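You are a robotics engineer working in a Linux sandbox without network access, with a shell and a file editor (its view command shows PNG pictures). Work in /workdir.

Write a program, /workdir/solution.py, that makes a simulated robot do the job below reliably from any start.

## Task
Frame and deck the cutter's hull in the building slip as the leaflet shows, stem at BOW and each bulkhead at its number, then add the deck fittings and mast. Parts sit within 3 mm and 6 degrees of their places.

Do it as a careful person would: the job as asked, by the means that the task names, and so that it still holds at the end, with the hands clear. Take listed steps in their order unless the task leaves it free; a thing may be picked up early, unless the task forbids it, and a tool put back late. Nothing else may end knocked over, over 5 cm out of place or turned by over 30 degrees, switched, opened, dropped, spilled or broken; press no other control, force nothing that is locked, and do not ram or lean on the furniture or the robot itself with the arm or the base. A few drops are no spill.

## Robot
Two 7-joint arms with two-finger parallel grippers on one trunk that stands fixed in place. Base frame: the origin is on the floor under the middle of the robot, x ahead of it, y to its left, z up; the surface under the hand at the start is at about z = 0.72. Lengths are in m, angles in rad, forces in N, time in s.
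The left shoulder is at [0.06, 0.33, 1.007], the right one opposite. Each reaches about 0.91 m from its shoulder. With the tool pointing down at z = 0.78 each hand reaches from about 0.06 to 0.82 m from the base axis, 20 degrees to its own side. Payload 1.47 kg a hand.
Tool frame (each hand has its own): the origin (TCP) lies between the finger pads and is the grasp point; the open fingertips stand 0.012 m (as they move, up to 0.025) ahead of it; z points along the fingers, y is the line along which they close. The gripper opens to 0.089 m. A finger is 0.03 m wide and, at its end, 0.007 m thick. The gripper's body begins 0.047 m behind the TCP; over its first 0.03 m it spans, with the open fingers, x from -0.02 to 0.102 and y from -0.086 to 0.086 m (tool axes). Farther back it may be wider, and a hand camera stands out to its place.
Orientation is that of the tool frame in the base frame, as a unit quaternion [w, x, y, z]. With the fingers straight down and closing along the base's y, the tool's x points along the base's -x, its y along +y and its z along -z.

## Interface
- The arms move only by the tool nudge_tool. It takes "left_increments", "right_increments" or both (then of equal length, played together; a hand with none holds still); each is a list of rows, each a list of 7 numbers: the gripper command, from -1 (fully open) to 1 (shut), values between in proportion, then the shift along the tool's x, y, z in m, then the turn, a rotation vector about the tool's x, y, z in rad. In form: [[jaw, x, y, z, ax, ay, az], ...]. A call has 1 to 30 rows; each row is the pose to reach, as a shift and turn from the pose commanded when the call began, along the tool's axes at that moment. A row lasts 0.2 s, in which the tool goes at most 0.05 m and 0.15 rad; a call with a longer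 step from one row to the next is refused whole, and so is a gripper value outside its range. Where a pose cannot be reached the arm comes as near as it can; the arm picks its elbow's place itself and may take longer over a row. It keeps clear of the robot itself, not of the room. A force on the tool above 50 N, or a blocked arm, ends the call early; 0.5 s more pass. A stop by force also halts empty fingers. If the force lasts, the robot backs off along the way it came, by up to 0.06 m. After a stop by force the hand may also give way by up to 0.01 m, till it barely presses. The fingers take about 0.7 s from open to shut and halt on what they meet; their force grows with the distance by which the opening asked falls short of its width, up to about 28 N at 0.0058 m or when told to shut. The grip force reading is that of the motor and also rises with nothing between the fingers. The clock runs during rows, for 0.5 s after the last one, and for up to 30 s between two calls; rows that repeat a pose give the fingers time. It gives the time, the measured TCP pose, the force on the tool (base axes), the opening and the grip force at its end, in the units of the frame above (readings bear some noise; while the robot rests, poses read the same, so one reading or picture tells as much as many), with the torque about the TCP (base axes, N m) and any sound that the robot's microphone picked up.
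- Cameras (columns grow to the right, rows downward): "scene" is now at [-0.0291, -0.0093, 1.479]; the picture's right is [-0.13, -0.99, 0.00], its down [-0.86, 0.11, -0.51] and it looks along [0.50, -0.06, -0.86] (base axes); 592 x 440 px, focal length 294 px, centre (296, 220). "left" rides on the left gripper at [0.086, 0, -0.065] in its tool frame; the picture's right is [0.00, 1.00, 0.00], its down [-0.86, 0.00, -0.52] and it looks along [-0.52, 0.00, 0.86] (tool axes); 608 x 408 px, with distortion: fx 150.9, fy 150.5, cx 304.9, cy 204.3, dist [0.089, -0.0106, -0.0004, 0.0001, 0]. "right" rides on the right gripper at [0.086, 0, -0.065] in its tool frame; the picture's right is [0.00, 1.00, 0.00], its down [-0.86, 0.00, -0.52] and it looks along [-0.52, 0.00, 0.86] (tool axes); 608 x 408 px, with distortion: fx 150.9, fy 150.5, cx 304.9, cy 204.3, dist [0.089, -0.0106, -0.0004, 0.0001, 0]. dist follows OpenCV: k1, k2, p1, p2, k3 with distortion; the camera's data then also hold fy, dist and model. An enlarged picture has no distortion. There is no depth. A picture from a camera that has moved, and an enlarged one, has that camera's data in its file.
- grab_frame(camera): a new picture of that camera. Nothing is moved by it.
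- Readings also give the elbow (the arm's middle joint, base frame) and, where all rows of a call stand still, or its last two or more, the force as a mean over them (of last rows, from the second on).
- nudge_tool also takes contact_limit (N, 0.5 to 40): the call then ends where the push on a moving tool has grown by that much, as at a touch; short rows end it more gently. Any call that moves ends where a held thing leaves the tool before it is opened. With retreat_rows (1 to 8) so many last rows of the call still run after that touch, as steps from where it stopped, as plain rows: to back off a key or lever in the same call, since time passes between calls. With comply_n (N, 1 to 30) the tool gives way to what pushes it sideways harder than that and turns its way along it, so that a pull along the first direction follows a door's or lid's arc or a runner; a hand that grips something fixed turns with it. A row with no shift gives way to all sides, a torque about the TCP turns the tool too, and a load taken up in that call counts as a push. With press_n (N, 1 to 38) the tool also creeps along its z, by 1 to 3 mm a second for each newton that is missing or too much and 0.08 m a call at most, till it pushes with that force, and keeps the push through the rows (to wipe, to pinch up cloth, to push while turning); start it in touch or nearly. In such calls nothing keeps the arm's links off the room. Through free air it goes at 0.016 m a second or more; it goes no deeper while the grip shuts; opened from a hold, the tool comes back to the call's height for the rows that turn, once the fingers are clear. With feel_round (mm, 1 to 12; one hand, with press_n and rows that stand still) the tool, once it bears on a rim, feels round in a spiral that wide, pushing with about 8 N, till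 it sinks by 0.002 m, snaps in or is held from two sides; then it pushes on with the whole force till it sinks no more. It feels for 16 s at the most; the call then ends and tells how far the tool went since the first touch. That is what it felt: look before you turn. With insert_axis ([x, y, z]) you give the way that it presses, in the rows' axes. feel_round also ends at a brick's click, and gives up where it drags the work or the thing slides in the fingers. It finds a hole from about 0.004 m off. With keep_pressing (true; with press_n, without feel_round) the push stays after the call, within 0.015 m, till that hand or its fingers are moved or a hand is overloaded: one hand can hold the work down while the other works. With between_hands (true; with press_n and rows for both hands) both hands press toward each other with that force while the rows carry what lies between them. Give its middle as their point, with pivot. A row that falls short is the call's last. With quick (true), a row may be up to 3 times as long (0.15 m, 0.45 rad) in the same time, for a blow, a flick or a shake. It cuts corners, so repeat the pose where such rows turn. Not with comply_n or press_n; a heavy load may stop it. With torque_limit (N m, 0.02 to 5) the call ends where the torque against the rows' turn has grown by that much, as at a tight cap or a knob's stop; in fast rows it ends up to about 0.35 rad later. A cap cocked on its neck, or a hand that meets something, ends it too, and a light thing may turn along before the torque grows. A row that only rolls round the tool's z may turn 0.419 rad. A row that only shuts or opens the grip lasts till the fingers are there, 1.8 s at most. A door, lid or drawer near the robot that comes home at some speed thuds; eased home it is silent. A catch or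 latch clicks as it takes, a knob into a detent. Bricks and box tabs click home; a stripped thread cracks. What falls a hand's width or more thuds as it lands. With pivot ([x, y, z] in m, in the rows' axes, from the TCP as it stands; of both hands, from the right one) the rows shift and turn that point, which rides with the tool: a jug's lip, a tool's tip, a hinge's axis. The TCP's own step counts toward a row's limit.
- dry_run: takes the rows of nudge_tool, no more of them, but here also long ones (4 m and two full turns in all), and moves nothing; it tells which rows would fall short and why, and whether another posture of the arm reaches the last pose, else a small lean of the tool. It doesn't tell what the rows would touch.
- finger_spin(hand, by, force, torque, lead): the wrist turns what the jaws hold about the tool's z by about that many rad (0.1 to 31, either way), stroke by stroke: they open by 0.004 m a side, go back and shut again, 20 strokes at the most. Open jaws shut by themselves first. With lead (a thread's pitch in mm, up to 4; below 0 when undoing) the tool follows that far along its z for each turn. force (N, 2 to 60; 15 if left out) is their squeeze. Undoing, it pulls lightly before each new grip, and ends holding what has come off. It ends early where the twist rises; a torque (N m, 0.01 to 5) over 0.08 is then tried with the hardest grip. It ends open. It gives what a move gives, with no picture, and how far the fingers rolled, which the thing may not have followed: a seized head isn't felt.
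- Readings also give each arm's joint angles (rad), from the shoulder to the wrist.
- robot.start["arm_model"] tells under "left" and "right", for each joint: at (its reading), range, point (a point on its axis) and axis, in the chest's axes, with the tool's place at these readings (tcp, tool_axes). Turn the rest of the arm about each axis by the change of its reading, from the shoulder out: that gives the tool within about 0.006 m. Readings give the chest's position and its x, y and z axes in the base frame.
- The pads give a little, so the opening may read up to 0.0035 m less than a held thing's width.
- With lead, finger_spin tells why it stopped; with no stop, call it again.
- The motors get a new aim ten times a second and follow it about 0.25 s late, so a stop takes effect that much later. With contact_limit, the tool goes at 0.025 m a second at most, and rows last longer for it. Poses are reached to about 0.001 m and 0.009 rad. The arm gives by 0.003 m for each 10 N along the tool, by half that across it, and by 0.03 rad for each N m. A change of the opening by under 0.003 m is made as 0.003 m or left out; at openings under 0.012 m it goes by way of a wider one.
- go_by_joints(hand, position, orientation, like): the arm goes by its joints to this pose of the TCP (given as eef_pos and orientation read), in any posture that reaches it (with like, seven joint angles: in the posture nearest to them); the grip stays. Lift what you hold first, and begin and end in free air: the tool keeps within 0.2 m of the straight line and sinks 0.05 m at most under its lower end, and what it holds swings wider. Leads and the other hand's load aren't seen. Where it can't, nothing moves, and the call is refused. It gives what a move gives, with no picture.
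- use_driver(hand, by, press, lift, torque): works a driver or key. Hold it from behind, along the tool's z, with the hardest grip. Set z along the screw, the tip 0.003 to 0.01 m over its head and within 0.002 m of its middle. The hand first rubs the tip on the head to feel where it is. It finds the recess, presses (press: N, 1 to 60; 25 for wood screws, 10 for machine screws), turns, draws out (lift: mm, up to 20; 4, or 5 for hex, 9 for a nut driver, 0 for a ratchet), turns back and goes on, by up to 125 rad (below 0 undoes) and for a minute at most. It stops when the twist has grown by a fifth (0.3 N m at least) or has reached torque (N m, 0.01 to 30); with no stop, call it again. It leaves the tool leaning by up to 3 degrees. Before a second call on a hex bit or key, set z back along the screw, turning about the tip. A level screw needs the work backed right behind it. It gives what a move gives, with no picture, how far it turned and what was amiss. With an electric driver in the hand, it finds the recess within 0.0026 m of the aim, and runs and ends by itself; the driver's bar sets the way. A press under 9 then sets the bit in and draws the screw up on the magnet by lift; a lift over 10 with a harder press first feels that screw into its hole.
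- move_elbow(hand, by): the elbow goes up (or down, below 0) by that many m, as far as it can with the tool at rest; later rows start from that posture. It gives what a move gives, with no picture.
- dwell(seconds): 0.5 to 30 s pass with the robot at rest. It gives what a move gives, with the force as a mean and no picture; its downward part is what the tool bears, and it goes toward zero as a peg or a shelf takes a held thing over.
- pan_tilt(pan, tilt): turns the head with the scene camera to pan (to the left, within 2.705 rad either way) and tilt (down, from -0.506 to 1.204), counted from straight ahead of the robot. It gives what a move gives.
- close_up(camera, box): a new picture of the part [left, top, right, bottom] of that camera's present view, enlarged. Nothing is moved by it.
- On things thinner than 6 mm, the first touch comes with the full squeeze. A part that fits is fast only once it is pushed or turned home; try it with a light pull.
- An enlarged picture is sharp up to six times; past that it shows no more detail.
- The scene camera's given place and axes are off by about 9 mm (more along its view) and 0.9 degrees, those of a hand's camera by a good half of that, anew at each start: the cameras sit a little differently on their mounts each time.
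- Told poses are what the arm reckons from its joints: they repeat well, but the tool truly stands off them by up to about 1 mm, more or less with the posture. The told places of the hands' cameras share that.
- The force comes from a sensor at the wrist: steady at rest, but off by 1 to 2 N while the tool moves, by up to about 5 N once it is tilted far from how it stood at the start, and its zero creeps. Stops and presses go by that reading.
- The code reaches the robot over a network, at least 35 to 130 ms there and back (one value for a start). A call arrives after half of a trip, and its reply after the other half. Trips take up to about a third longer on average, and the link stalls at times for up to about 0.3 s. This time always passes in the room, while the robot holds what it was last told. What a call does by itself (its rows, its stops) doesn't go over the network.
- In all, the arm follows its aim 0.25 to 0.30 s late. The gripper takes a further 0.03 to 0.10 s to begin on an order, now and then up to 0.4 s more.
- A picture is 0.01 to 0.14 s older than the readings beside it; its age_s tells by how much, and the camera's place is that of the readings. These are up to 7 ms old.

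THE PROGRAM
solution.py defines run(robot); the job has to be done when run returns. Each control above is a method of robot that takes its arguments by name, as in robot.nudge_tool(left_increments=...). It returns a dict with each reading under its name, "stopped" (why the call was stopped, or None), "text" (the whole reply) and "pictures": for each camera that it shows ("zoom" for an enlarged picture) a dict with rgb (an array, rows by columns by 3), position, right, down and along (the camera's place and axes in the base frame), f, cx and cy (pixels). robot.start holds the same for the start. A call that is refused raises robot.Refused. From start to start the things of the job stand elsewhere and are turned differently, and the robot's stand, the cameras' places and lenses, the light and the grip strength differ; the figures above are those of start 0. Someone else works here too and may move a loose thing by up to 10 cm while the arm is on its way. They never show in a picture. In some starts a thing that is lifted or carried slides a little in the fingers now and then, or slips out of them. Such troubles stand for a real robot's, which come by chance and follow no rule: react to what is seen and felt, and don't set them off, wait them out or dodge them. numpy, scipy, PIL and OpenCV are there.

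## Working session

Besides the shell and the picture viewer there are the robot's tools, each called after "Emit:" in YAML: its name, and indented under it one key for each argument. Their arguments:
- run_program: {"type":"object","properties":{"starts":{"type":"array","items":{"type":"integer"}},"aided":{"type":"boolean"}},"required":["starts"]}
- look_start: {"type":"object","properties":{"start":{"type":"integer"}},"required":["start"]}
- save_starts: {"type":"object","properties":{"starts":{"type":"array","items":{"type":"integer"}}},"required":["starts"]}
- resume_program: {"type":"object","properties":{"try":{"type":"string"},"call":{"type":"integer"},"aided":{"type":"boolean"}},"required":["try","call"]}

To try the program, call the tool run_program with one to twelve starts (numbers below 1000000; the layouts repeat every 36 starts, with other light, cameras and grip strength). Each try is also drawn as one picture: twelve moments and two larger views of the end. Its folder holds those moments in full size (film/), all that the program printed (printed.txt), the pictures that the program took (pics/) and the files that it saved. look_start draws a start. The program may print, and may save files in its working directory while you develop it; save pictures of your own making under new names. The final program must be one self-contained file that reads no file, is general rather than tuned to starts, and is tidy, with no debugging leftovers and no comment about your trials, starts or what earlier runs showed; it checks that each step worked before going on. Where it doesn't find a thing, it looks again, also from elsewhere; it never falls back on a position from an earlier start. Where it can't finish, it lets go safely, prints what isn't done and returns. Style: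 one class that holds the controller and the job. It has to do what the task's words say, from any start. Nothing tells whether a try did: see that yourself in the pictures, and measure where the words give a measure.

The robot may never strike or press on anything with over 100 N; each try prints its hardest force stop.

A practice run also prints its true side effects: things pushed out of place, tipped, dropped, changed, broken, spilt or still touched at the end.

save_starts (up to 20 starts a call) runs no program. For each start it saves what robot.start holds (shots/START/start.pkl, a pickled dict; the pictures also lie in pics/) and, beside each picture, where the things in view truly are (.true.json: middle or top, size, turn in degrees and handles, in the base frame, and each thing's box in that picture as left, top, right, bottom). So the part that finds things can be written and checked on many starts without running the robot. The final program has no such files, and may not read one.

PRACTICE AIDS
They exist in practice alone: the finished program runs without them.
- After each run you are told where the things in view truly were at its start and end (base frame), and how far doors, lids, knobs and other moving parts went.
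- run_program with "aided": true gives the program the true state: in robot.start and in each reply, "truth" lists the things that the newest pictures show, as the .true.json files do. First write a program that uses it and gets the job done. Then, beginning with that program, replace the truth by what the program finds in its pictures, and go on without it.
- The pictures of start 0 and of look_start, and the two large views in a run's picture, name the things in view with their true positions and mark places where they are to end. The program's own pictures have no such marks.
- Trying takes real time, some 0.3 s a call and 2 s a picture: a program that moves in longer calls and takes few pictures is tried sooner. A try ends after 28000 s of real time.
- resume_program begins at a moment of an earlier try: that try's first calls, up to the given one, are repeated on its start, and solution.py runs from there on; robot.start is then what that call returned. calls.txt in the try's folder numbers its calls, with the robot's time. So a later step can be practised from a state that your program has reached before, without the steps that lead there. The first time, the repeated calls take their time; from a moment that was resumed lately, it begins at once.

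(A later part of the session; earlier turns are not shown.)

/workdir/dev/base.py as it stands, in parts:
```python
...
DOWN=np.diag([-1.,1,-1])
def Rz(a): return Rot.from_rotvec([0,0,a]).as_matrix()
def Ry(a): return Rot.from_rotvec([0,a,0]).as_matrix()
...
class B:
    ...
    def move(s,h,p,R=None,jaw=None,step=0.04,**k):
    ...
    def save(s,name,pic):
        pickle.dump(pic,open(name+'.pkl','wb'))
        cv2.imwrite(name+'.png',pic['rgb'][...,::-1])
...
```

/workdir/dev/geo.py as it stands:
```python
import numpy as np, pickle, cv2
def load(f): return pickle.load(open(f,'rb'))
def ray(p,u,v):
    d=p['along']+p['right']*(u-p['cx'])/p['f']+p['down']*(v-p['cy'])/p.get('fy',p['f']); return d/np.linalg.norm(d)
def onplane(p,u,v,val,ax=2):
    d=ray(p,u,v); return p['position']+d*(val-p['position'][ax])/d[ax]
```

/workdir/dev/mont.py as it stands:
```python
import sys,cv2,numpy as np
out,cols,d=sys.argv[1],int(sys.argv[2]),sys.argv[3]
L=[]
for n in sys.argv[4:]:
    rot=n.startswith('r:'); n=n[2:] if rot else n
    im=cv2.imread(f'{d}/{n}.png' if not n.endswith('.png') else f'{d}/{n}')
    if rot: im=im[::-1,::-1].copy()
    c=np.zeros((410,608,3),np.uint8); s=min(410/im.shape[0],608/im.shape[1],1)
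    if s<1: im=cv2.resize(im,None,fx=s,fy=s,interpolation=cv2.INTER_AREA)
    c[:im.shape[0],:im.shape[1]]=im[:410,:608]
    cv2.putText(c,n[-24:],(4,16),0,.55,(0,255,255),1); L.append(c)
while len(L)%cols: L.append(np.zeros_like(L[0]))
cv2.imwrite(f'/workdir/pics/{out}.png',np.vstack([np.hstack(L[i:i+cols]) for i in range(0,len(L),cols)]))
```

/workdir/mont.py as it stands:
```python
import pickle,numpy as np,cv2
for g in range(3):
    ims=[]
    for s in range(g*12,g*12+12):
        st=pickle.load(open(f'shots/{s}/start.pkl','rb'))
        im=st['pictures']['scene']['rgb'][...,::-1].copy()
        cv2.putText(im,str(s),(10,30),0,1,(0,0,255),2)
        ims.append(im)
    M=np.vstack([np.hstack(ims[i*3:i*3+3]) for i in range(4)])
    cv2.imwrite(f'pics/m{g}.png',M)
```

View /workdir/pics/a.png

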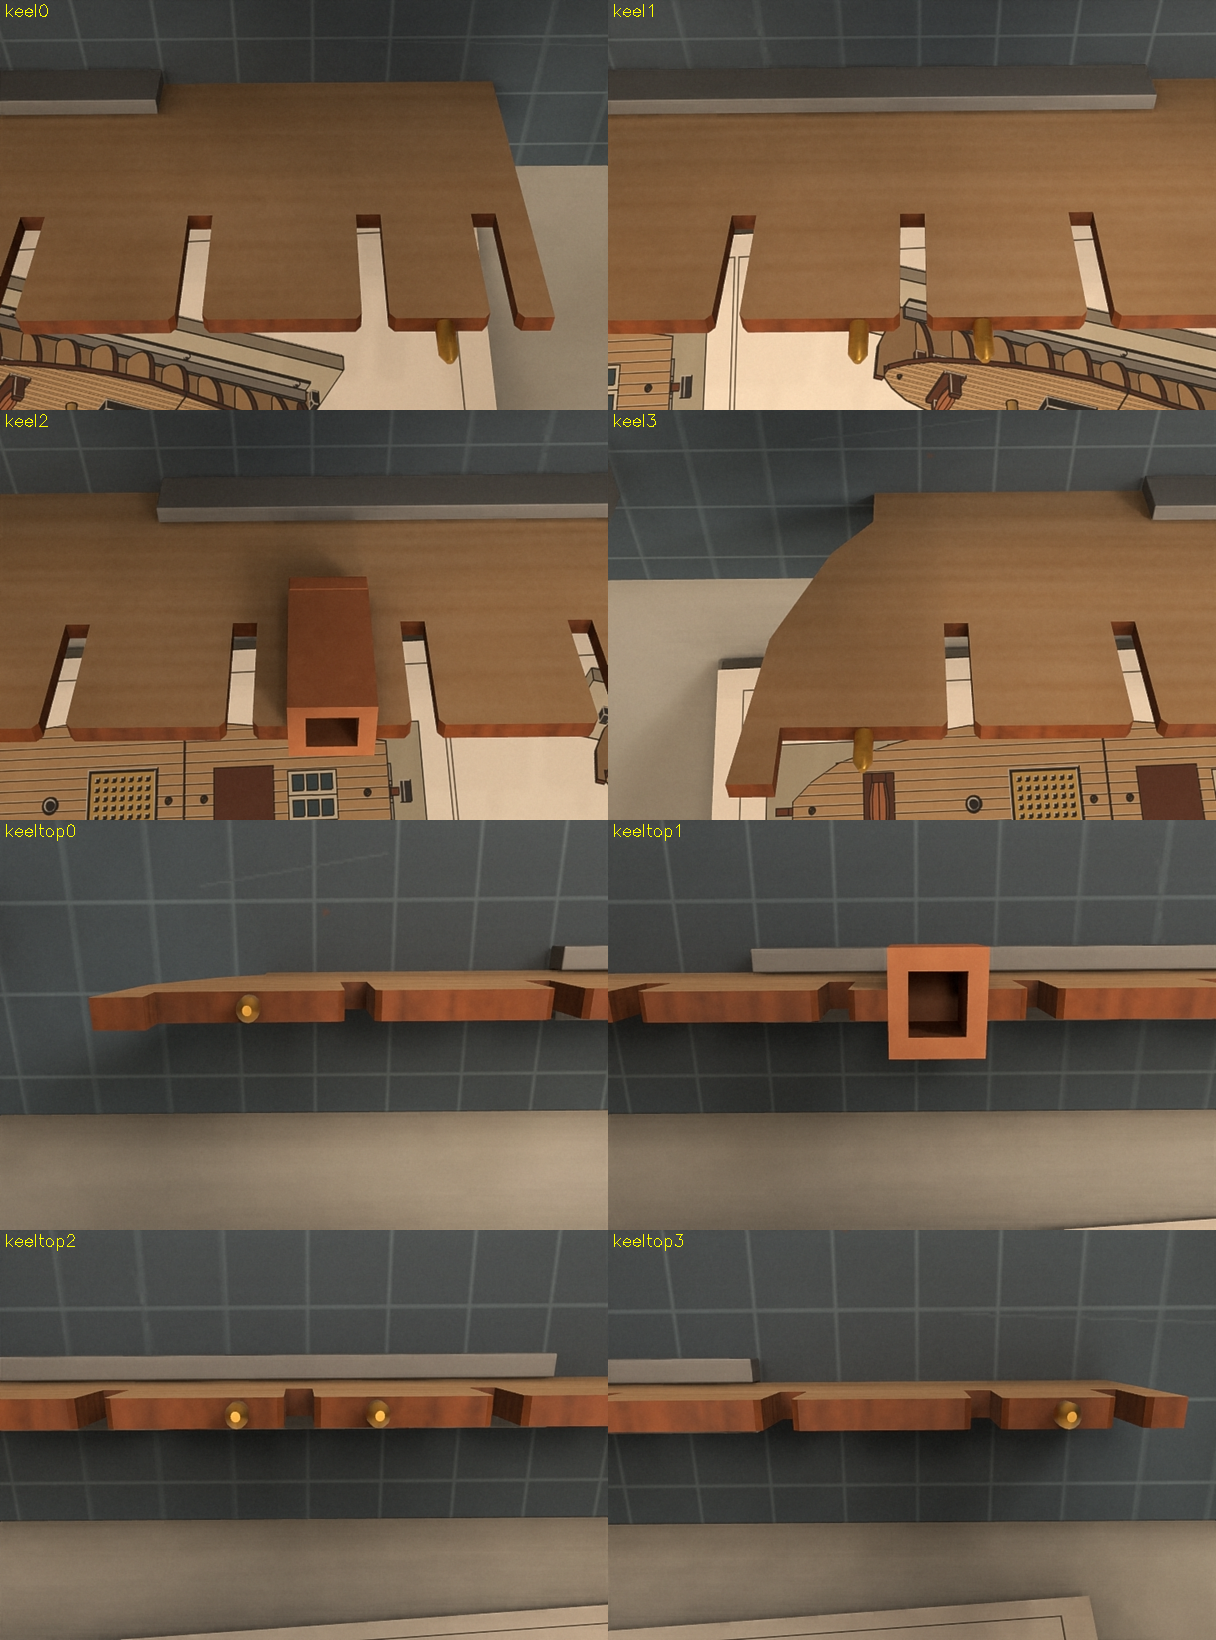

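View /workdir/pics/b.png

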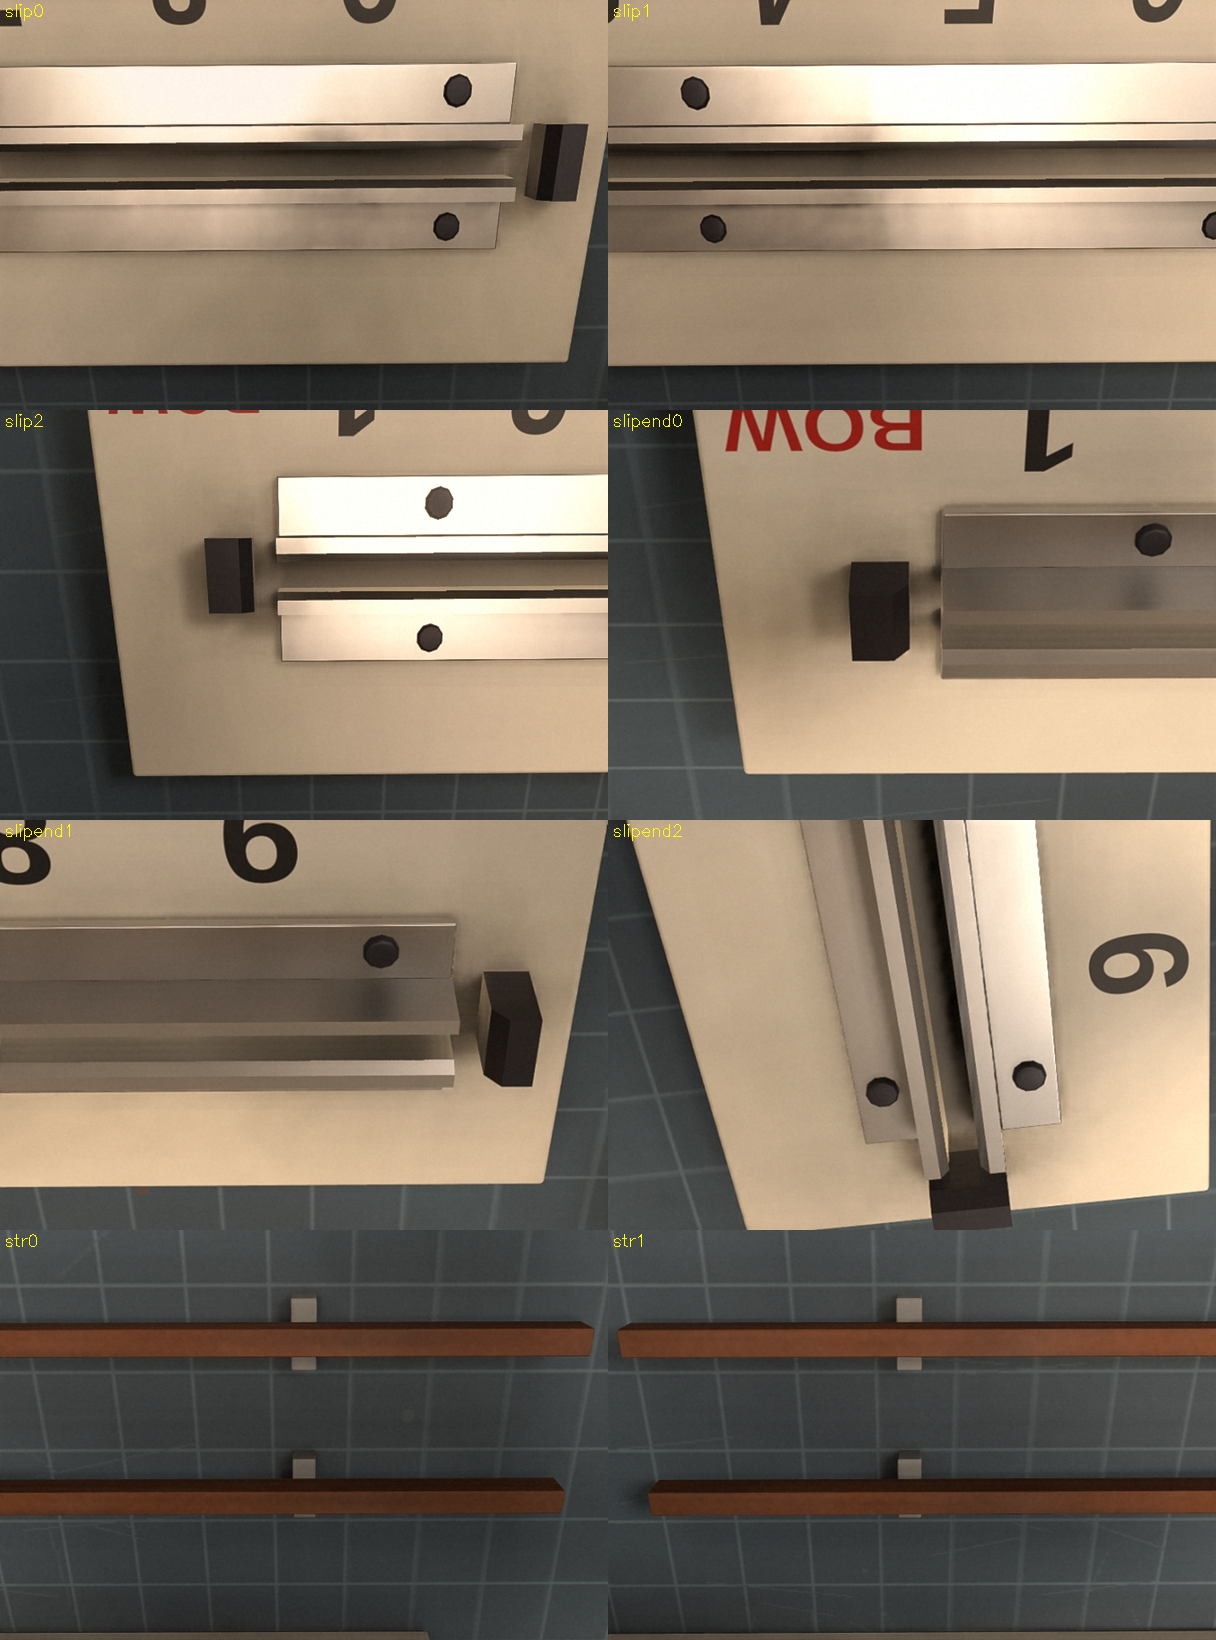

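```bash
cd /workdir; d=runs/005_start0; python3 dev/mont.py a 2 $d sky0 sky1 aft0 aft1 fore0 fore1 mast0 mast1; python3 dev/mont.py b 2 $d bulk0 bulk1 bulk2 bulk3 bulk4 tran1; python3 -c "
import json;t=json.load(open('$d/truth.json'));print(type(t), [x['name'] for x in (t if isinstance(t,list) else t['things'])]); print(t[0] if isinstance(t,list) else t.keys())"
```

```text
<class 'list'> ['false keel', 'bulkhead', 'bulkhead', 'bulkhead', 'bulkhead', 'bulkhead', 'bulkhead', 'bulkhead', 'bulkhead', 'bulkhead', 'transom', 'deck stringer', 'deck stringer', 'aft deck', 'fore deck', 'skylight']
{'name': 'false keel', 'centre': [0.548, -0.105, 0.77], 'size': [0.386, 0.018, 0.082], 'yaw': -90.0, 'tilt': 0, 'foot_top_z': [0.729, 0.811]}
```

View /workdir/pics/a.png

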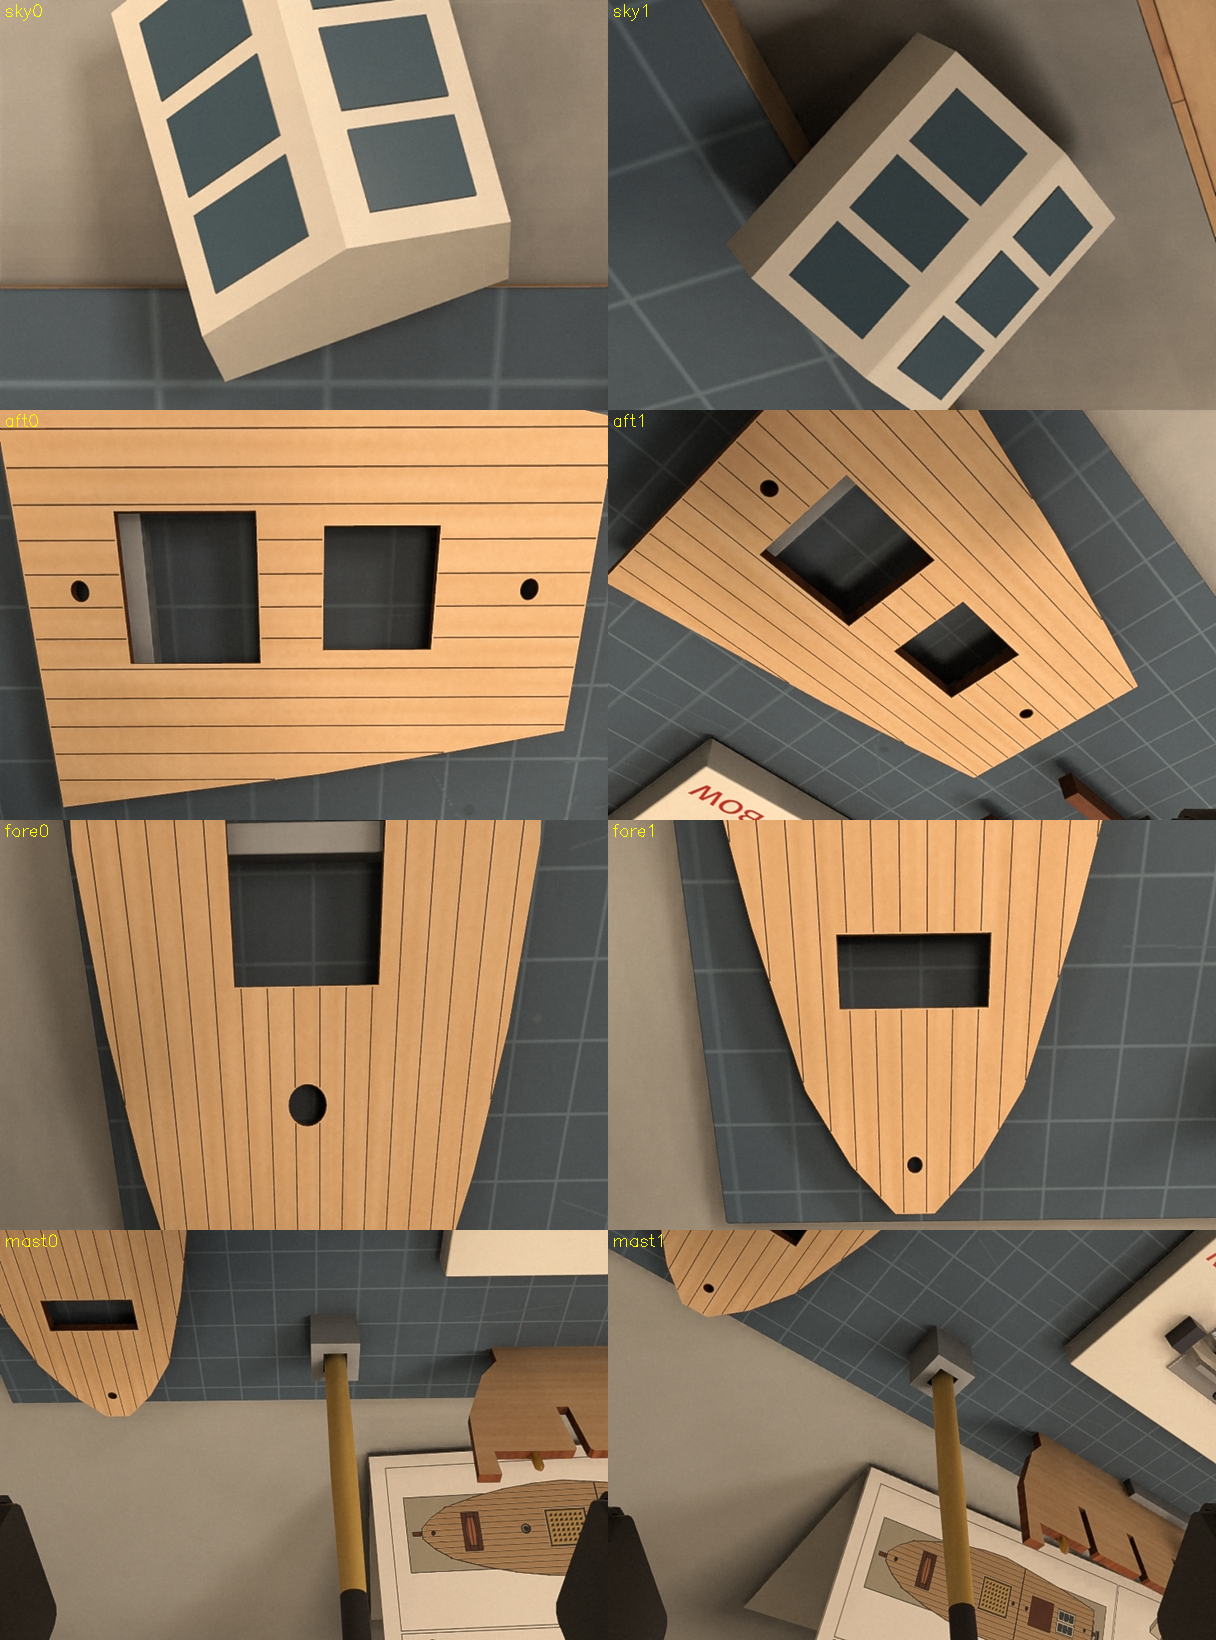

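View /workdir/pics/b.png

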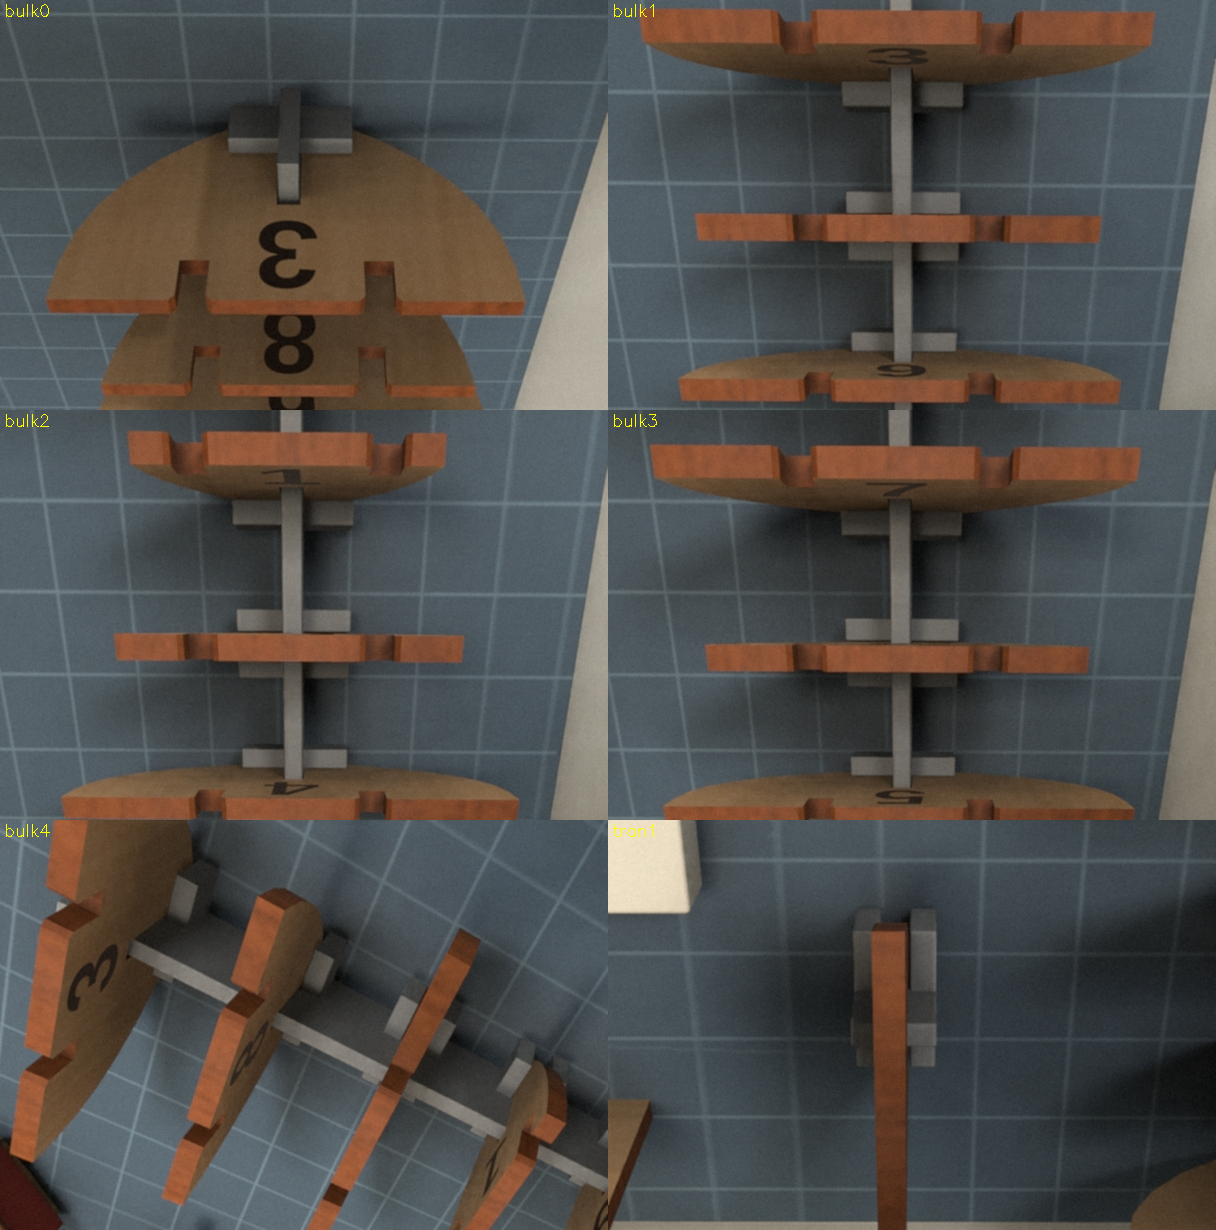

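```bash
cd /workdir
cat >> dev/geo.py <<'E'
from scipy.spatial.transform import Rotation as Rot
def camT(p,X=None):
    R=np.array([p['right'],p['down'],p['along']]).T; U,_,V=np.linalg.svd(R); T=np.eye(4); T[:3,:3]=U@V; T[:3,3]=p['position']
    return T if X is None else T@X
def se3(v):
    T=np.eye(4); T[:3,:3]=Rot.from_rotvec(v[3:6]).as_matrix(); T[:3,3]=v[:3]; return T
def proj(p,P,X=None):
    T=camT(p,X); Q=(np.asarray(P)-T[:3,3])@T[:3,:3]
    return np.stack([p['f']*Q[...,0]/Q[...,2]+p['cx'],p['f']*Q[...,1]/Q[...,2]+p['cy']],-1)
def rect(p,o,eu,ev,nu,nv,X=None):
    u,v=np.meshgrid(np.arange(nu),np.arange(nv))
    P=np.array(o)+u[...,None]*np.array(eu)+v[...,None]*np.array(ev)
    uv=proj(p,P,X).astype(np.float32)-OFF
    return cv2.remap(p['rgb'],uv[...,0],uv[...,1],cv2.INTER_CUBIC)
OFF=0.0
E
python3 -c "
import sys; sys.path.insert(0,'dev')
from geo import *
for n in ['keeltop0','keeltop2','str0','str1','bulk1','bulk2','fore1']:
    p=load(f'runs/005_start0/{n}.pkl')
    c=onplane(p,304,205,.729); o=np.array([round(c[0],2)-.05,round(c[1],2)-.08,.729])
    im=rect(p,o,[0,.0002,0],[.0002,0,0],800,500).astype(float).mean(2)
    from scipy.ndimage import gaussian_filter1d as g
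    from scipy.signal import find_peaks
    for ax in (0,1):
        r=g(im,2,axis=1-ax)-g(im,8,axis=1-ax); pr=np.median(r,axis=ax)
        k,_=find_peaks(pr,height=1.0,distance=20)
        print(n,'y' if ax==0 else 'x',((o[1] if ax==0 else o[0])+k*.0002).round(4))
    print(p['f'],p['cx'],p['cy'])
"

```

```text
keeltop0 y [-0.3228 -0.3016 -0.2804 -0.2594 -0.2386 -0.2176 -0.1968]
keeltop0 x [0.5086 0.5248 0.5446 0.5524 0.5668 0.5778 0.5878]
784.2 310.9 580.0
keeltop2 y [-0.1228 -0.1016 -0.0804 -0.0594 -0.0384 -0.0174  0.0032]
keeltop2 x [0.5092 0.5246 0.536  0.5446 0.5522 0.5666 0.5778 0.5866]
784.2 301.1 577.3
str0 y [-0.0034  0.0176  0.0386  0.0598  0.0808  0.102   0.1234  0.1446]
str0 x [0.2938 0.3052 0.3126 0.3168 0.3214 0.3264 0.3478 0.3552 0.361  0.369 ]
756.2 305.9 399.7
str1 y [-0.2038 -0.1828 -0.1618 -0.1406 -0.1196 -0.0982 -0.077  -0.056 ]
str1 x [0.2942 0.3056 0.3168 0.322  0.3266 0.3476 0.3554 0.3608 0.3688]
760.2 303.3 400.7
bulk1 y [0.1776 0.1972 0.217  0.243  0.2566 0.2764 0.2964 0.3164]
bulk1 x [0.2764 0.2836 0.2942 0.3142 0.322  0.327  0.334  0.354 ]
745.9 312.9 658.2
bulk2 y [0.1772 0.197  0.2168 0.2426 0.2562 0.276  0.296  0.316 ]
bulk2 x [0.3768 0.3942 0.414  0.4242 0.4294 0.434  0.4538 0.4666]
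745.9 312.9 655.9
fore1 y [-0.5338 -0.528  -0.5218 -0.5008 -0.4956 -0.49   -0.4848 -0.4796 -0.4718
 -0.464  -0.4562 -0.451  -0.4464 -0.4406 -0.4328 -0.4252 -0.4176 -0.3968]
fore1 x [0.472  0.505  0.5258 0.5466 0.5676]
745.4 298.7 653.4
```

```bash
cd /workdir; cat > dev/gridcal.py <<'E'
import sys,glob; sys.path.insert(0,'/workdir/dev')
from geo import *
from scipy.optimize import least_squares
def ridges(p):
    im=p['rgb'].astype(np.float32); g=np.log(im.mean(2)+5)
    s=1.8; G=cv2.GaussianBlur(g,(0,0),s)
    gx=cv2.Sobel(G,-1,1,0)/8; gy=cv2.Sobel(G,-1,0,1)/8
    xx=cv2.Sobel(gx,-1,1,0)/8; xy=cv2.Sobel(gx,-1,0,1)/8; yy=cv2.Sobel(gy,-1,0,1)/8
    lam=(xx+yy)/2-np.sqrt(((xx-yy)/2)**2+xy**2); l2=(xx+yy)-lam
    th=0.5*np.arctan2(2*xy,xx-yy)+np.pi/2; nx,ny=np.cos(th),np.sin(th)
    t=-(gx*nx+gy*ny)/np.minimum(lam,-1e-9)
    sm=cv2.GaussianBlur(im,(0,0),2); mat=(sm[...,2]>sm[...,0]*1.0).astype(np.uint8)
    mat=cv2.erode(mat,np.ones((11,11)))
    ok=(lam<-0.004)&(abs(t)<0.55)&(mat>0)&(abs(l2)<0.3*abs(lam)); ok[:5]=ok[-5:]=False; ok[:,:5]=ok[:,-5:]=False
    v,u=np.nonzero(ok); k=np.random.RandomState(0).permutation(len(u))[:500]; u,v=u[k],v[k]
    return np.c_[u+t[v,u]*nx[v,u],v+t[v,u]*ny[v,u]],np.c_[-ny[v,u],nx[v,u]]
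def back(p,uv,X,z,fs=1,off=0):
    T=camT(p,X); d=np.c_[(uv[:,0]+off-p['cx'])/p['f']/fs,(uv[:,1]+off-p['cy'])/p['f']/fs,np.ones(len(uv))]@T[:3,:3].T
    return T[:3,3]+d*((z-T[2,3])/d[:,2:])
def calib(ps,x0,free=None,verbose=True):
    data=[]
    for p in ps:
        uv,t=ridges(p)
        if len(uv)<60: continue
        d=back(p,uv+t,np.eye(4),.729)-back(p,uv,np.eye(4),.729); d=d[:,:2]/np.linalg.norm(d[:,:2],axis=1)[:,None]
        ax=np.argmin(abs(d),1); ok=abs(d).min(1)<0.2
        data.append((p,uv[ok],ax[ok]))
    def res(x,per=False):
        X=se3(x[:6]); out=[]
        for p,uv,ax in data:
            P=back(p,uv,X,.729+x[9],1+x[10],x[11]*1000); c=np.where(ax==0,P[:,0]-.45-x[6],P[:,1]+.1-x[7]); pt=.02+x[8]
            out.append((c-np.round(c/pt)*pt)*1000)
        return out if per else np.concatenate(out)
    x=np.array(x0,float)
    for free,sc in free:
        def f(y):
            z=x.copy(); z[free]=y; return res(z)
        r=least_squares(f,x[free],loss='cauchy',f_scale=sc,x_scale=1e-3); x[free]=r.x
        if verbose: print((x*1000).round(2),np.median(abs(r.fun)).round(3))
    if verbose:
        for (p,uv,ax),r in zip(data,res(x,True)): print(p.get('name'),len(r),[(round(np.median(r[ax==a]),2),round(np.median(abs(r[ax==a]-np.median(r[ax==a]))),2)) for a in(0,1) if (ax==a).sum()>5])
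    return x
if __name__=='__main__':
    np.set_printoptions(suppress=True,linewidth=200,legacy='1.25')
    for h,x0 in(('right',[0,0,.01,0,0,0,-.002,0,0,0,0,0]),('left',[0,0,-.002,0,0,0,.004,-.003,0,0,0,0])):
        ps=[]
        for f in sorted(glob.glob('runs/005_start0/*.pkl')):
            p=load(f); p['name']=f.split('/')[-1][:-4]
            if p['hand']==h: ps.append(p)
        x=calib(ps,x0,[([6,7],2),(list(range(8)),1),(list(range(8)),.3),(list(range(10)),.2),(list(range(11)),.2)])
E
python3 dev/gridcal.py
```

```text
[ 0.   0.  10.   0.   0.   0.   0.7  0.7  0.   0.   0.   0. ] 0.725
[-2.02 -0.14 12.78  5.11  4.52  7.86  0.22 -0.08  0.    0.    0.    0.  ] 0.298
[-2.29  0.01 13.05  5.36  4.69  7.72  0.46 -0.28  0.    0.    0.    0.  ] 0.293
[-1.    3.42  8.1   5.96 -0.63  6.94  0.56 -0.05  0.04  5.23  0.    0.  ] 0.159
[-1.22  2.96 10.23  5.63  0.03  7.07  0.6  -0.12  0.04  4.6  -7.75  0.  ] 0.168
aft0 477 [(0.25, 0.03), (-0.3, 0.07)]
aft1 474 [(-0.22, 0.21), (-0.56, 0.31)]
fore0 462 [(0.6, 0.06), (-0.07, 0.03)]
fore1 499 [(0.24, 0.03), (0.9, 0.06)]
keel0 489 [(0.13, 0.08), (0.11, 0.13)]
keel1 498 [(-0.31, 0.07), (-0.02, 0.03)]
keel2 489 [(0.06, 0.06), (0.07, 0.04)]
keel3 479 [(0.07, 0.07), (0.02, 0.14)]
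keeltop0 488 [(0.06, 0.01), (0.11, 0.15)]
keeltop1 457 [(-0.04, 0.01), (0.14, 0.04)]
keeltop2 498 [(-0.15, 0.01), (-0.05, 0.12)]
keeltop3 496 [(-0.23, 0.05), (0.02, 0.05)]
mast0 494 [(-1.29, 0.15), (-0.07, 0.09)]
mast1 488 [(-0.11, 0.07), (0.19, 0.07)]
sky0 490 [(-0.0, 0.02), (-0.63, 0.02)]
sky1 485 [(-0.1, 0.08), (-0.0, 0.2)]
slip0 469 [(-0.15, 0.04), (-0.08, 0.05)]
slip1 480 [(0.14, 0.02), (-0.41, 0.11)]
slip2 480 [(0.46, 0.04), (-0.02, 0.06)]
slipend0 471 [(0.11, 0.11), (0.09, 0.05)]
slipend1 190 [(0.03, 0.04), (0.21, 0.13)]
slipend2 498 [(0.11, 0.01), (1.47, 0.03)]
str0 476 [(-0.27, 0.06), (-0.66, 0.13)]
str1 482 [(-0.05, 0.09), (-0.67, 0.08)]
[ 0.    0.   -2.    0.    0.    0.    2.79 -4.06  0.    0.    0.    0.  ] 0.723
[ 4.43 -1.74 -3.23  9.09 -2.02 -7.05 -1.38 -0.33  0.    0.    0.    0.  ] 0.09
[ 4.44 -1.73 -3.24  9.13 -2.09 -7.04 -1.38 -0.35  0.    0.    0.    0.  ] 0.088
[ 4.37 -2.84 -1.67  8.95 -2.19 -7.17 -1.52 -0.1  -0.02 -1.66  0.    0.  ] 0.072
[ 4.37 -2.9  -1.82  8.75 -2.18 -7.15 -1.52 -0.1  -0.02 -1.68  0.74  0.  ] 0.073
bulk0 487 [(-0.0, 0.04), (-0.05, 0.07)]
bulk1 487 [(0.03, 0.04), (0.28, 0.07)]
bulk2 488 [(0.04, 0.06), (-0.01, 0.07)]
bulk3 472 [(-0.01, 0.06), (-0.02, 0.06)]
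bulk4 479 [(-0.04, 0.08), (-0.04, 0.06)]
tran0 454 [(0.04, 0.04), (0.07, 0.14)]
tran1 424 [(-0.1, 0.06), (-0.09, 0.11)]
```

```bash
cd /workdir; cat > dev/pnp.py <<'E'
import sys,glob; sys.path.insert(0,'/workdir/dev')
from gridcal import *
def pnp(p,X0,g=(0,0),sp=.002,sr=.004):
    uv,t=ridges(p)
    if len(uv)<40: return X0,None,0
    d=back(p,uv+t,X0,.729)-back(p,uv,X0,.729); d=d[:,:2]/np.linalg.norm(d[:,:2],axis=1)[:,None]
    ax=np.argmin(abs(d),1); ok=abs(d).min(1)<0.2; uv,ax=uv[ok],ax[ok]
    def res(x):
        P=back(p,uv,X0@se3(x),.729); c=np.where(ax==0,P[:,0]-.45-g[0],P[:,1]+.1-g[1])
        r=(c-np.round(c/.02)*.02)/.0001
        return np.r_[np.sign(r)*np.sqrt(np.log1p(r*r/sc**2))*sc*.5,x[:3]/sp,x[3:]/sr]
    x=np.zeros(6)
    for sc in(20,5,1):
        r=least_squares(res,x,x_scale=1e-3); x=r.x
    return X0@se3(x),x,np.median(abs(r.fun[:-6]))*.2
if __name__=='__main__':
    np.set_printoptions(suppress=True,linewidth=200,legacy='1.25')
    X={'right':se3(np.array([-2.29,0.01,13.05,5.36,4.69,7.72])/1000),'left':se3(np.array([4.44,-1.73,-3.24,9.13,-2.09,-7.04])/1000)}
    for f in sorted(glob.glob('runs/005_start0/*.pkl')):
        p=load(f); Xp,x,e=pnp(p,X[p['hand']])
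        p['X']=Xp; pickle.dump(p,open(f,'wb'))
        T0=camT(p); T=camT(p,Xp)
        print(f.split('/')[-1][:-4].ljust(9),(Xp[:3,3]*1000).round(1),(Rot.from_matrix(Xp[:3,:3]).as_rotvec()*1000).round(1),round(e,3),np.array(p['q']).round(1))
E
python3 dev/pnp.py
```

```text
aft0      [-3.3 -0.1 13.1] [ 6.4 10.9 11.6] 0.028 [-1.4  1.7  2.1  2.5 -1.3  2.  -2. ]
aft1      [-1.2 -1.2 12. ] [-0.8  2.6  7. ] 0.048 [-2.   2.1  1.9  2.9 -1.3  2.  -3.1]
bulk0     [ 5.1 -0.6 -2.4] [ 9.7 -2.8 -7.2] 0.045 [ 1.4 -2.  -1.1  3.2 -1.3  2.  -1.8]
bulk1     [ 5.8 -0.8 -2.7] [ 8.4 -6.4 -9.7] 0.033 [ 1.9 -1.5 -1.1  2.4 -1.2  1.8 -1.9]
bulk2     [ 6.  -0.3 -2.4] [10.5 -5.9 -9.9] 0.043 [ 2.1 -1.5 -1.2  2.1 -1.3  1.8 -2.1]
bulk3     [ 6.3 -0.3 -2.1] [ 10.4  -7.2 -10.3] 0.037 [ 2.3 -1.4 -1.3  1.7 -1.4  1.8 -2.3]
bulk4     [ 5.6 -2.2 -3. ] [ 6.  -1.1 -7.3] 0.049 [ 1.7 -2.  -1.1  2.6 -1.5  2.  -3.1]
fore0     [-2.6 -1.2 12.7] [ 4.4  8.3 12. ] 0.021 [-1.5  1.5  1.9  2.  -1.3  1.8 -2.6]
fore1     [-2.6 -1.2 12.1] [ 3.2  3.4 11.1] 0.039 [-1.2  1.4  1.8  1.6 -1.3  1.8 -2.7]
keel0     [-0.3 -1.5 13.1] [ 0.6 -3.7  5.5] 0.036 [ 0.8  0.4 -0.1  1.9 -0.1  0.7 -2.3]
keel1     [-2.7 -0.2 12.5] [5.8 7.4 5.1] 0.023 [ 0.7  0.2 -0.1  2.2 -0.1  0.6 -2.5]
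keel2     [-0.8 -0.6 12.5] [ 5.5 -1.1  5.1] 0.024 [ 0.6  0.1 -0.2  2.4 -0.1  0.6 -2.7]
keel3     [-2.4 -1.8 12.2] [0.3 6.9 6.2] 0.033 [ 0.5 -0.  -0.3  2.5 -0.1  0.5 -2.9]
keeltop0  [-2.5 -1.2 13.1] [3.8 5.8 8.7] 0.031 [ 0.3  0.4 -0.2  1.8  0.1  1.  -3.1]
keeltop1  [ 0.1 -0.4 12.9] [ 5.8 -4.3  4. ] 0.014 [ 0.4  0.4 -0.1  1.7  0.   1.1 -2.9]
keeltop2  [-3.8 -0.7 13.6] [ 5.7  9.8 13.1] 0.018 [ 0.5  0.6 -0.   1.5  0.   1.1 -2.7]
keeltop3  [ 0.   0.6 13.4] [ 9.5 -4.5  3.6] 0.021 [ 0.6  0.8 -0.   1.1  0.   1.3 -2.6]
mast0     [-0.4 -0.6 11.8] [ 1.3 -0.7  8.5] 0.054 [-1.6  1.5  2.   2.4 -1.3  1.7 -2.3]
mast1     [-0.9 -0.6 12.1] [3.7 1.4 8.5] 0.05 [-1.4  1.9  2.1  2.2 -1.5  2.1 -3.1]
sky0      [-1.7  0.7 12.2] [ 5.2  4.1 10. ] 0.01 [-0.3  1.6  1.8  2.2 -1.5  1.7 -1.3]
sky1      [-1.5 -0.5 11.5] [2.5 3.6 8.6] 0.018 [-0.4  1.7  1.7  2.5 -1.6  1.7 -2.3]
slip0     [-0.7  0.1 12.5] [ 5.8 -2.2  5.8] 0.024 [ 0.7  0.5  0.   1.6 -0.   1.  -2.5]
slip1     [-0.7 -0.4 13.2] [ 5.7 -0.4  6.5] 0.021 [ 0.5  0.2 -0.1  2.   0.   0.9 -2.7]
slip2     [-1.  -1.3 12.5] [2.4 0.5 6.5] 0.031 [ 0.3  0.1 -0.2  2.2  0.   0.9 -3. ]
slipend0  [-1.5 -2.2 13.1] [-3.5  2.3  8.4] 0.047 [ 0.3 -0.2 -0.2  2.7 -0.1  0.6 -2.9]
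slipend1  [-2.9 -0.9 14.2] [0.9 5.8 2.8] 0.024 [ 0.7  0.3  0.1  2.  -0.2  0.7 -2.2]
slipend2  [-1.  -0.6 11.7] [6.7 1.7 9. ] 0.017 [-0.3  1.6  1.8  1.8 -1.5  1.8 -3.1]
str0      [ 0.2 -0.3 12.7] [ 1.8 -4.2  5.8] 0.049 [-0.2  1.5  1.8  1.9 -1.4  1.8 -1.4]
str1      [ 0.2 -1.1 12.3] [-1.2 -2.4  6.2] 0.049 [-0.9  1.7  1.9  2.4 -1.4  1.9 -1.6]
tran0     [ 4.8 -1.4 -2.5] [ 8.7  0.7 -6.9] 0.036 [ 1.8 -2.  -1.1  2.5 -1.5  2.  -3.1]
tran1     [ 4.3 -0.7 -1.9] [ 8.2  0.4 -7.8] 0.043 [ 2.3 -1.5 -1.3  2.  -1.4  1.8 -1.9]
```

```bash
cd /workdir; cat dev/base.py > solution.py; cat >> solution.py <<'E'
def run(robot):
    b=B(robot); t0=time.time()
    h='right'; n=[0]
    def snap(tag,box):
        r=robot.close_up(camera=h,box=box); pic=r['pictures']['zoom']; pic['hand']=h; pic['q']=b.last[h+'_joint angles']; pic['tcp']=b.last[h+'_eef_pos']; pic['quat']=b.last[h+'_orientation']
        b.save('%02d_%s'%(n[0],tag),pic); n[0]+=1
    W=[155,10,455,210]
    b.move('left',[0.35,0.5,1.0])
    b.move(h,[0.42,-0.05,0.88])
    snap('a',W); b.last=robot.dwell(seconds=1.0); print(b.last['text'])
    snap('a',W); snap('a',W); snap('a_s',[230,40,380,140]); snap('a_s',[255,20,345,80]); snap('a_w',[60,0,548,300]); snap('a_f',[0,0,608,408])
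    r=robot.grab_frame(camera=h); b.save('raw',r['pictures'][h])
    def go(p,R=None):
        b.move(h,p,R); b.last=robot.dwell(seconds=0.7); print('   ',b.last[h+'_eef_pos'],b.last[h+'_orientation'])
    for d in [(0.01,0,0),(0,0.01,0),(-0.01,0,0),(0,-0.01,0),(0,0,0.03)]:
        go(np.array([0.42,-0.05,0.88])+d); go([0.42,-0.05,0.88]); snap('rep',W)
    for y in(-0.1,-0.15,-0.2): go([0.42,y,0.88]); snap('y',W)
    for yaw in(-45,-90,-135,-180,-225,-270):
        go([0.36,-0.1,0.88],Rz(np.radians(yaw))@DOWN); snap('yaw%d'%-yaw,W)
    for yaw in(-270,-180,-90):
      for t in(-0.4,0.4):
        go([0.36,-0.1,0.88],Rz(np.radians(yaw))@Ry(t)@DOWN); snap('tilt%d'%-yaw,[155,60,455,260] if t>0 else W)
    for p in([0.40,0.1,0.88],[0.52,0.1,0.88],[0.52,-0.1,0.88],[0.45,-0.3,0.88],[0.3,-0.3,0.88],[0.3,-0.45,0.88]):
        go(p,Rz(-np.pi/2)@DOWN); snap('pos',W)
    print(time.time()-t0)
E
```

```text
(no output)
```

Emit:
run_program:
  starts: [0]

```text
start 0: the program ran to its end; ended at 94 s after 99 calls; force stops 0; side effects: none; picture: runs/006_start0/film.png
truly, at the start (base frame, m): false keel middle [0.548, -0.105, 0.77], turned -90.0 degrees; bulkhead middle [0.388, 0.245, 0.756], turned 0.0 degrees; bulkhead middle [0.524, 0.245, 0.756], turned 0.0 degrees; bulkhead middle [0.286, 0.245, 0.756], turned 0.0 degrees; bulkhead middle [0.456, 0.245, 0.756], turned 0.0 degrees; bulkhead middle [0.558, 0.245, 0.756], turned 0.0 degrees; bulkhead middle [0.354, 0.245, 0.756], turned 0.0 degrees; bulkhead middle [0.49, 0.245, 0.756], turned 0.0 degrees; bulkhead middle [0.32, 0.245, 0.756], turned 0.0 degrees; bulkhead middle [0.422, 0.245, 0.756], turned 0.0 degrees; transom middle [0.515, 0.143, 0.756], turned -90.0 degrees; deck stringer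 middle [0.358, -0.032, 0.742], turned -90.0 degrees; deck stringer middle [0.32, -0.032, 0.742], turned -90.0 degrees; aft deck middle [0.307, -0.303, 0.743], turned -90.0 degrees; fore deck middle [0.462, -0.462, 0.743], turned 0.0 degrees; skylight middle [0.227, 0.038, 0.736], turned 18.0 degrees
truly, at the end (base frame, m): false keel middle [0.548, -0.105, 0.77], turned -90.0 degrees; bulkhead middle [0.388, 0.245, 0.756], turned 0.0 degrees; bulkhead middle [0.524, 0.245, 0.756], turned 0.0 degrees; bulkhead middle [0.286, 0.245, 0.756], turned 0.0 degrees; bulkhead middle [0.456, 0.245, 0.756], turned 0.0 degrees; bulkhead middle [0.558, 0.245, 0.756], turned 0.0 degrees; bulkhead middle [0.354, 0.245, 0.756], turned 0.0 degrees; bulkhead middle [0.49, 0.245, 0.756], turned 0.0 degrees; bulkhead middle [0.32, 0.245, 0.756], turned 0.0 degrees; bulkhead middle [0.422, 0.245, 0.756], turned 0.0 degrees; transom middle [0.515, 0.143, 0.756], turned -90.0 degrees; deck stringer middle [0.358, -0.032, 0.742], turned -90.0 degrees; deck stringer middle [0.32, -0.032, 0.742], turned -90.0 degrees; aft deck middle [0.307, -0.303, 0.743], turned -90.0 degrees; fore deck middle [0.462, -0.462, 0.743], turned 0.0 degrees; skylight middle [0.227, 0.038, 0.736], turned 18.0 degrees
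3602, -0.1004, 0.8806] [0.001, 1.0, 0.0, 0.001]
move right [ 0.36 -0.1   0.88] err [ 0.0001 -0.0002  0.0004] None [0.41, -0.187, 0.243, 2.505, 0.061, 0.819, 1.391]
    [0.3601, -0.1002, 0.8804] [0.0, 0.924, -0.383, 0.0]
move right [ 0.36 -0.1   0.88] err [ 0.0002 -0.0005  0.0002] None [0.328, -0.192, 0.323, 2.506, 0.087, 0.817, 2.155]
    [0.3602, -0.1004, 0.8802] [0.001, -0.706, 0.708, 0.001]
move right [ 0.36 -0.1   0.88] err [0.0007 0.0002 0.0007] None [0.428, -0.281, 0.098, 2.665, 0.641, 0.653, 1.597]
    [0.3606, -0.0998, 0.8807] [-0.139, 0.694, -0.692, -0.141]
move right [ 0.36 -0.1   0.88] err [ 0.0005 -0.0001  0.0002] None [0.333, 0.035, 0.475, 2.255, -0.311, 1.168, 2.553]
    [0.3604, -0.0999, 0.8802] [-0.142, -0.692, 0.694, -0.141]
move right [ 0.36 -0.1   0.88] err [ 0.0004 -0.0005  0.0001] None [0.239, 0.082, 0.305, 2.19, 0.187, 1.225, 0.454]
    [0.3605, -0.1006, 0.8801] [-0.002, 0.98, 0.0, -0.198]
move right [ 0.36 -0.1   0.88] err [ 0.0001 -0.0004  0.0004] None [0.211, -0.396, 0.562, 2.772, -0.166, 0.426, 0.915]
    [0.3601, -0.1003, 0.8802] [0.0, 0.98, -0.002, 0.197]
move right [ 0.36 -0.1   0.88] err [-0.0003  0.0003  0.0007] None [0.44, 0.037, 0.37, 2.25, -0.307, 1.175, -0.597]
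    [0.3599, -0.0998, 0.8806] [0.139, 0.693, 0.693, -0.142]
move right [ 0.36 -0.1   0.88] err [ 0.0008 -0.0001  0.0004] None [0.499, -0.286, 0.028, 2.676, 0.616, 0.628, -1.522]
    [0.3606, -0.1002, 0.8802] [-0.137, 0.694, 0.692, 0.142]
move right [0.4  0.1  0.88] err [ 0.0009 -0.0001 -0.0003] None [0.672, 0.361, 0.255, 1.843, -0.112, 0.955, -0.588]
    [0.4004, 0.0998, 0.8799] [0.0, 0.709, 0.705, 0.0]
move right [0.52 0.1  0.88] err [0.0007 0.     0.0003] None [0.625, 0.632, 0.171, 1.415, -0.112, 1.105, -0.757]
    [0.5203, 0.0996, 0.8802] [0.0, 0.708, 0.707, 0.0]
move right [ 0.52 -0.1   0.88] err [0.0006 0.0008 0.0007] None [0.342, 0.246, 0.131, 1.993, -0.042, 0.904, -1.075]
    [0.5206, -0.0993, 0.8807] [0.001, 0.708, 0.707, 0.0]
move right [ 0.45 -0.3   0.88] err [0.0002 0.0001 0.0006] None [0.12, -0.138, -0.042, 2.459, -0.009, 0.819, -1.484]
    [0.4502, -0.2997, 0.8805] [0.001, 0.708, 0.707, 0.0]
move right [ 0.3  -0.3   0.88] err [ 0.0001  0.0004 -0.0002] None [0.141, -0.747, -0.014, 2.923, -0.014, 0.96, -1.431]
    [0.3008, -0.2997, 0.8802] [0.001, 0.708, 0.707, 0.0]
move right [ 0.3  -0.45  0.88] err [0.0003 0.0005 0.0012] None [-0.12, -0.649, -0.36, 2.838, -0.264, 0.937, -1.822]
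    [0.3004, -0.4493, 0.8812] [0.001, 0.708, 0.706, 0.0]
48.30993676185608
```

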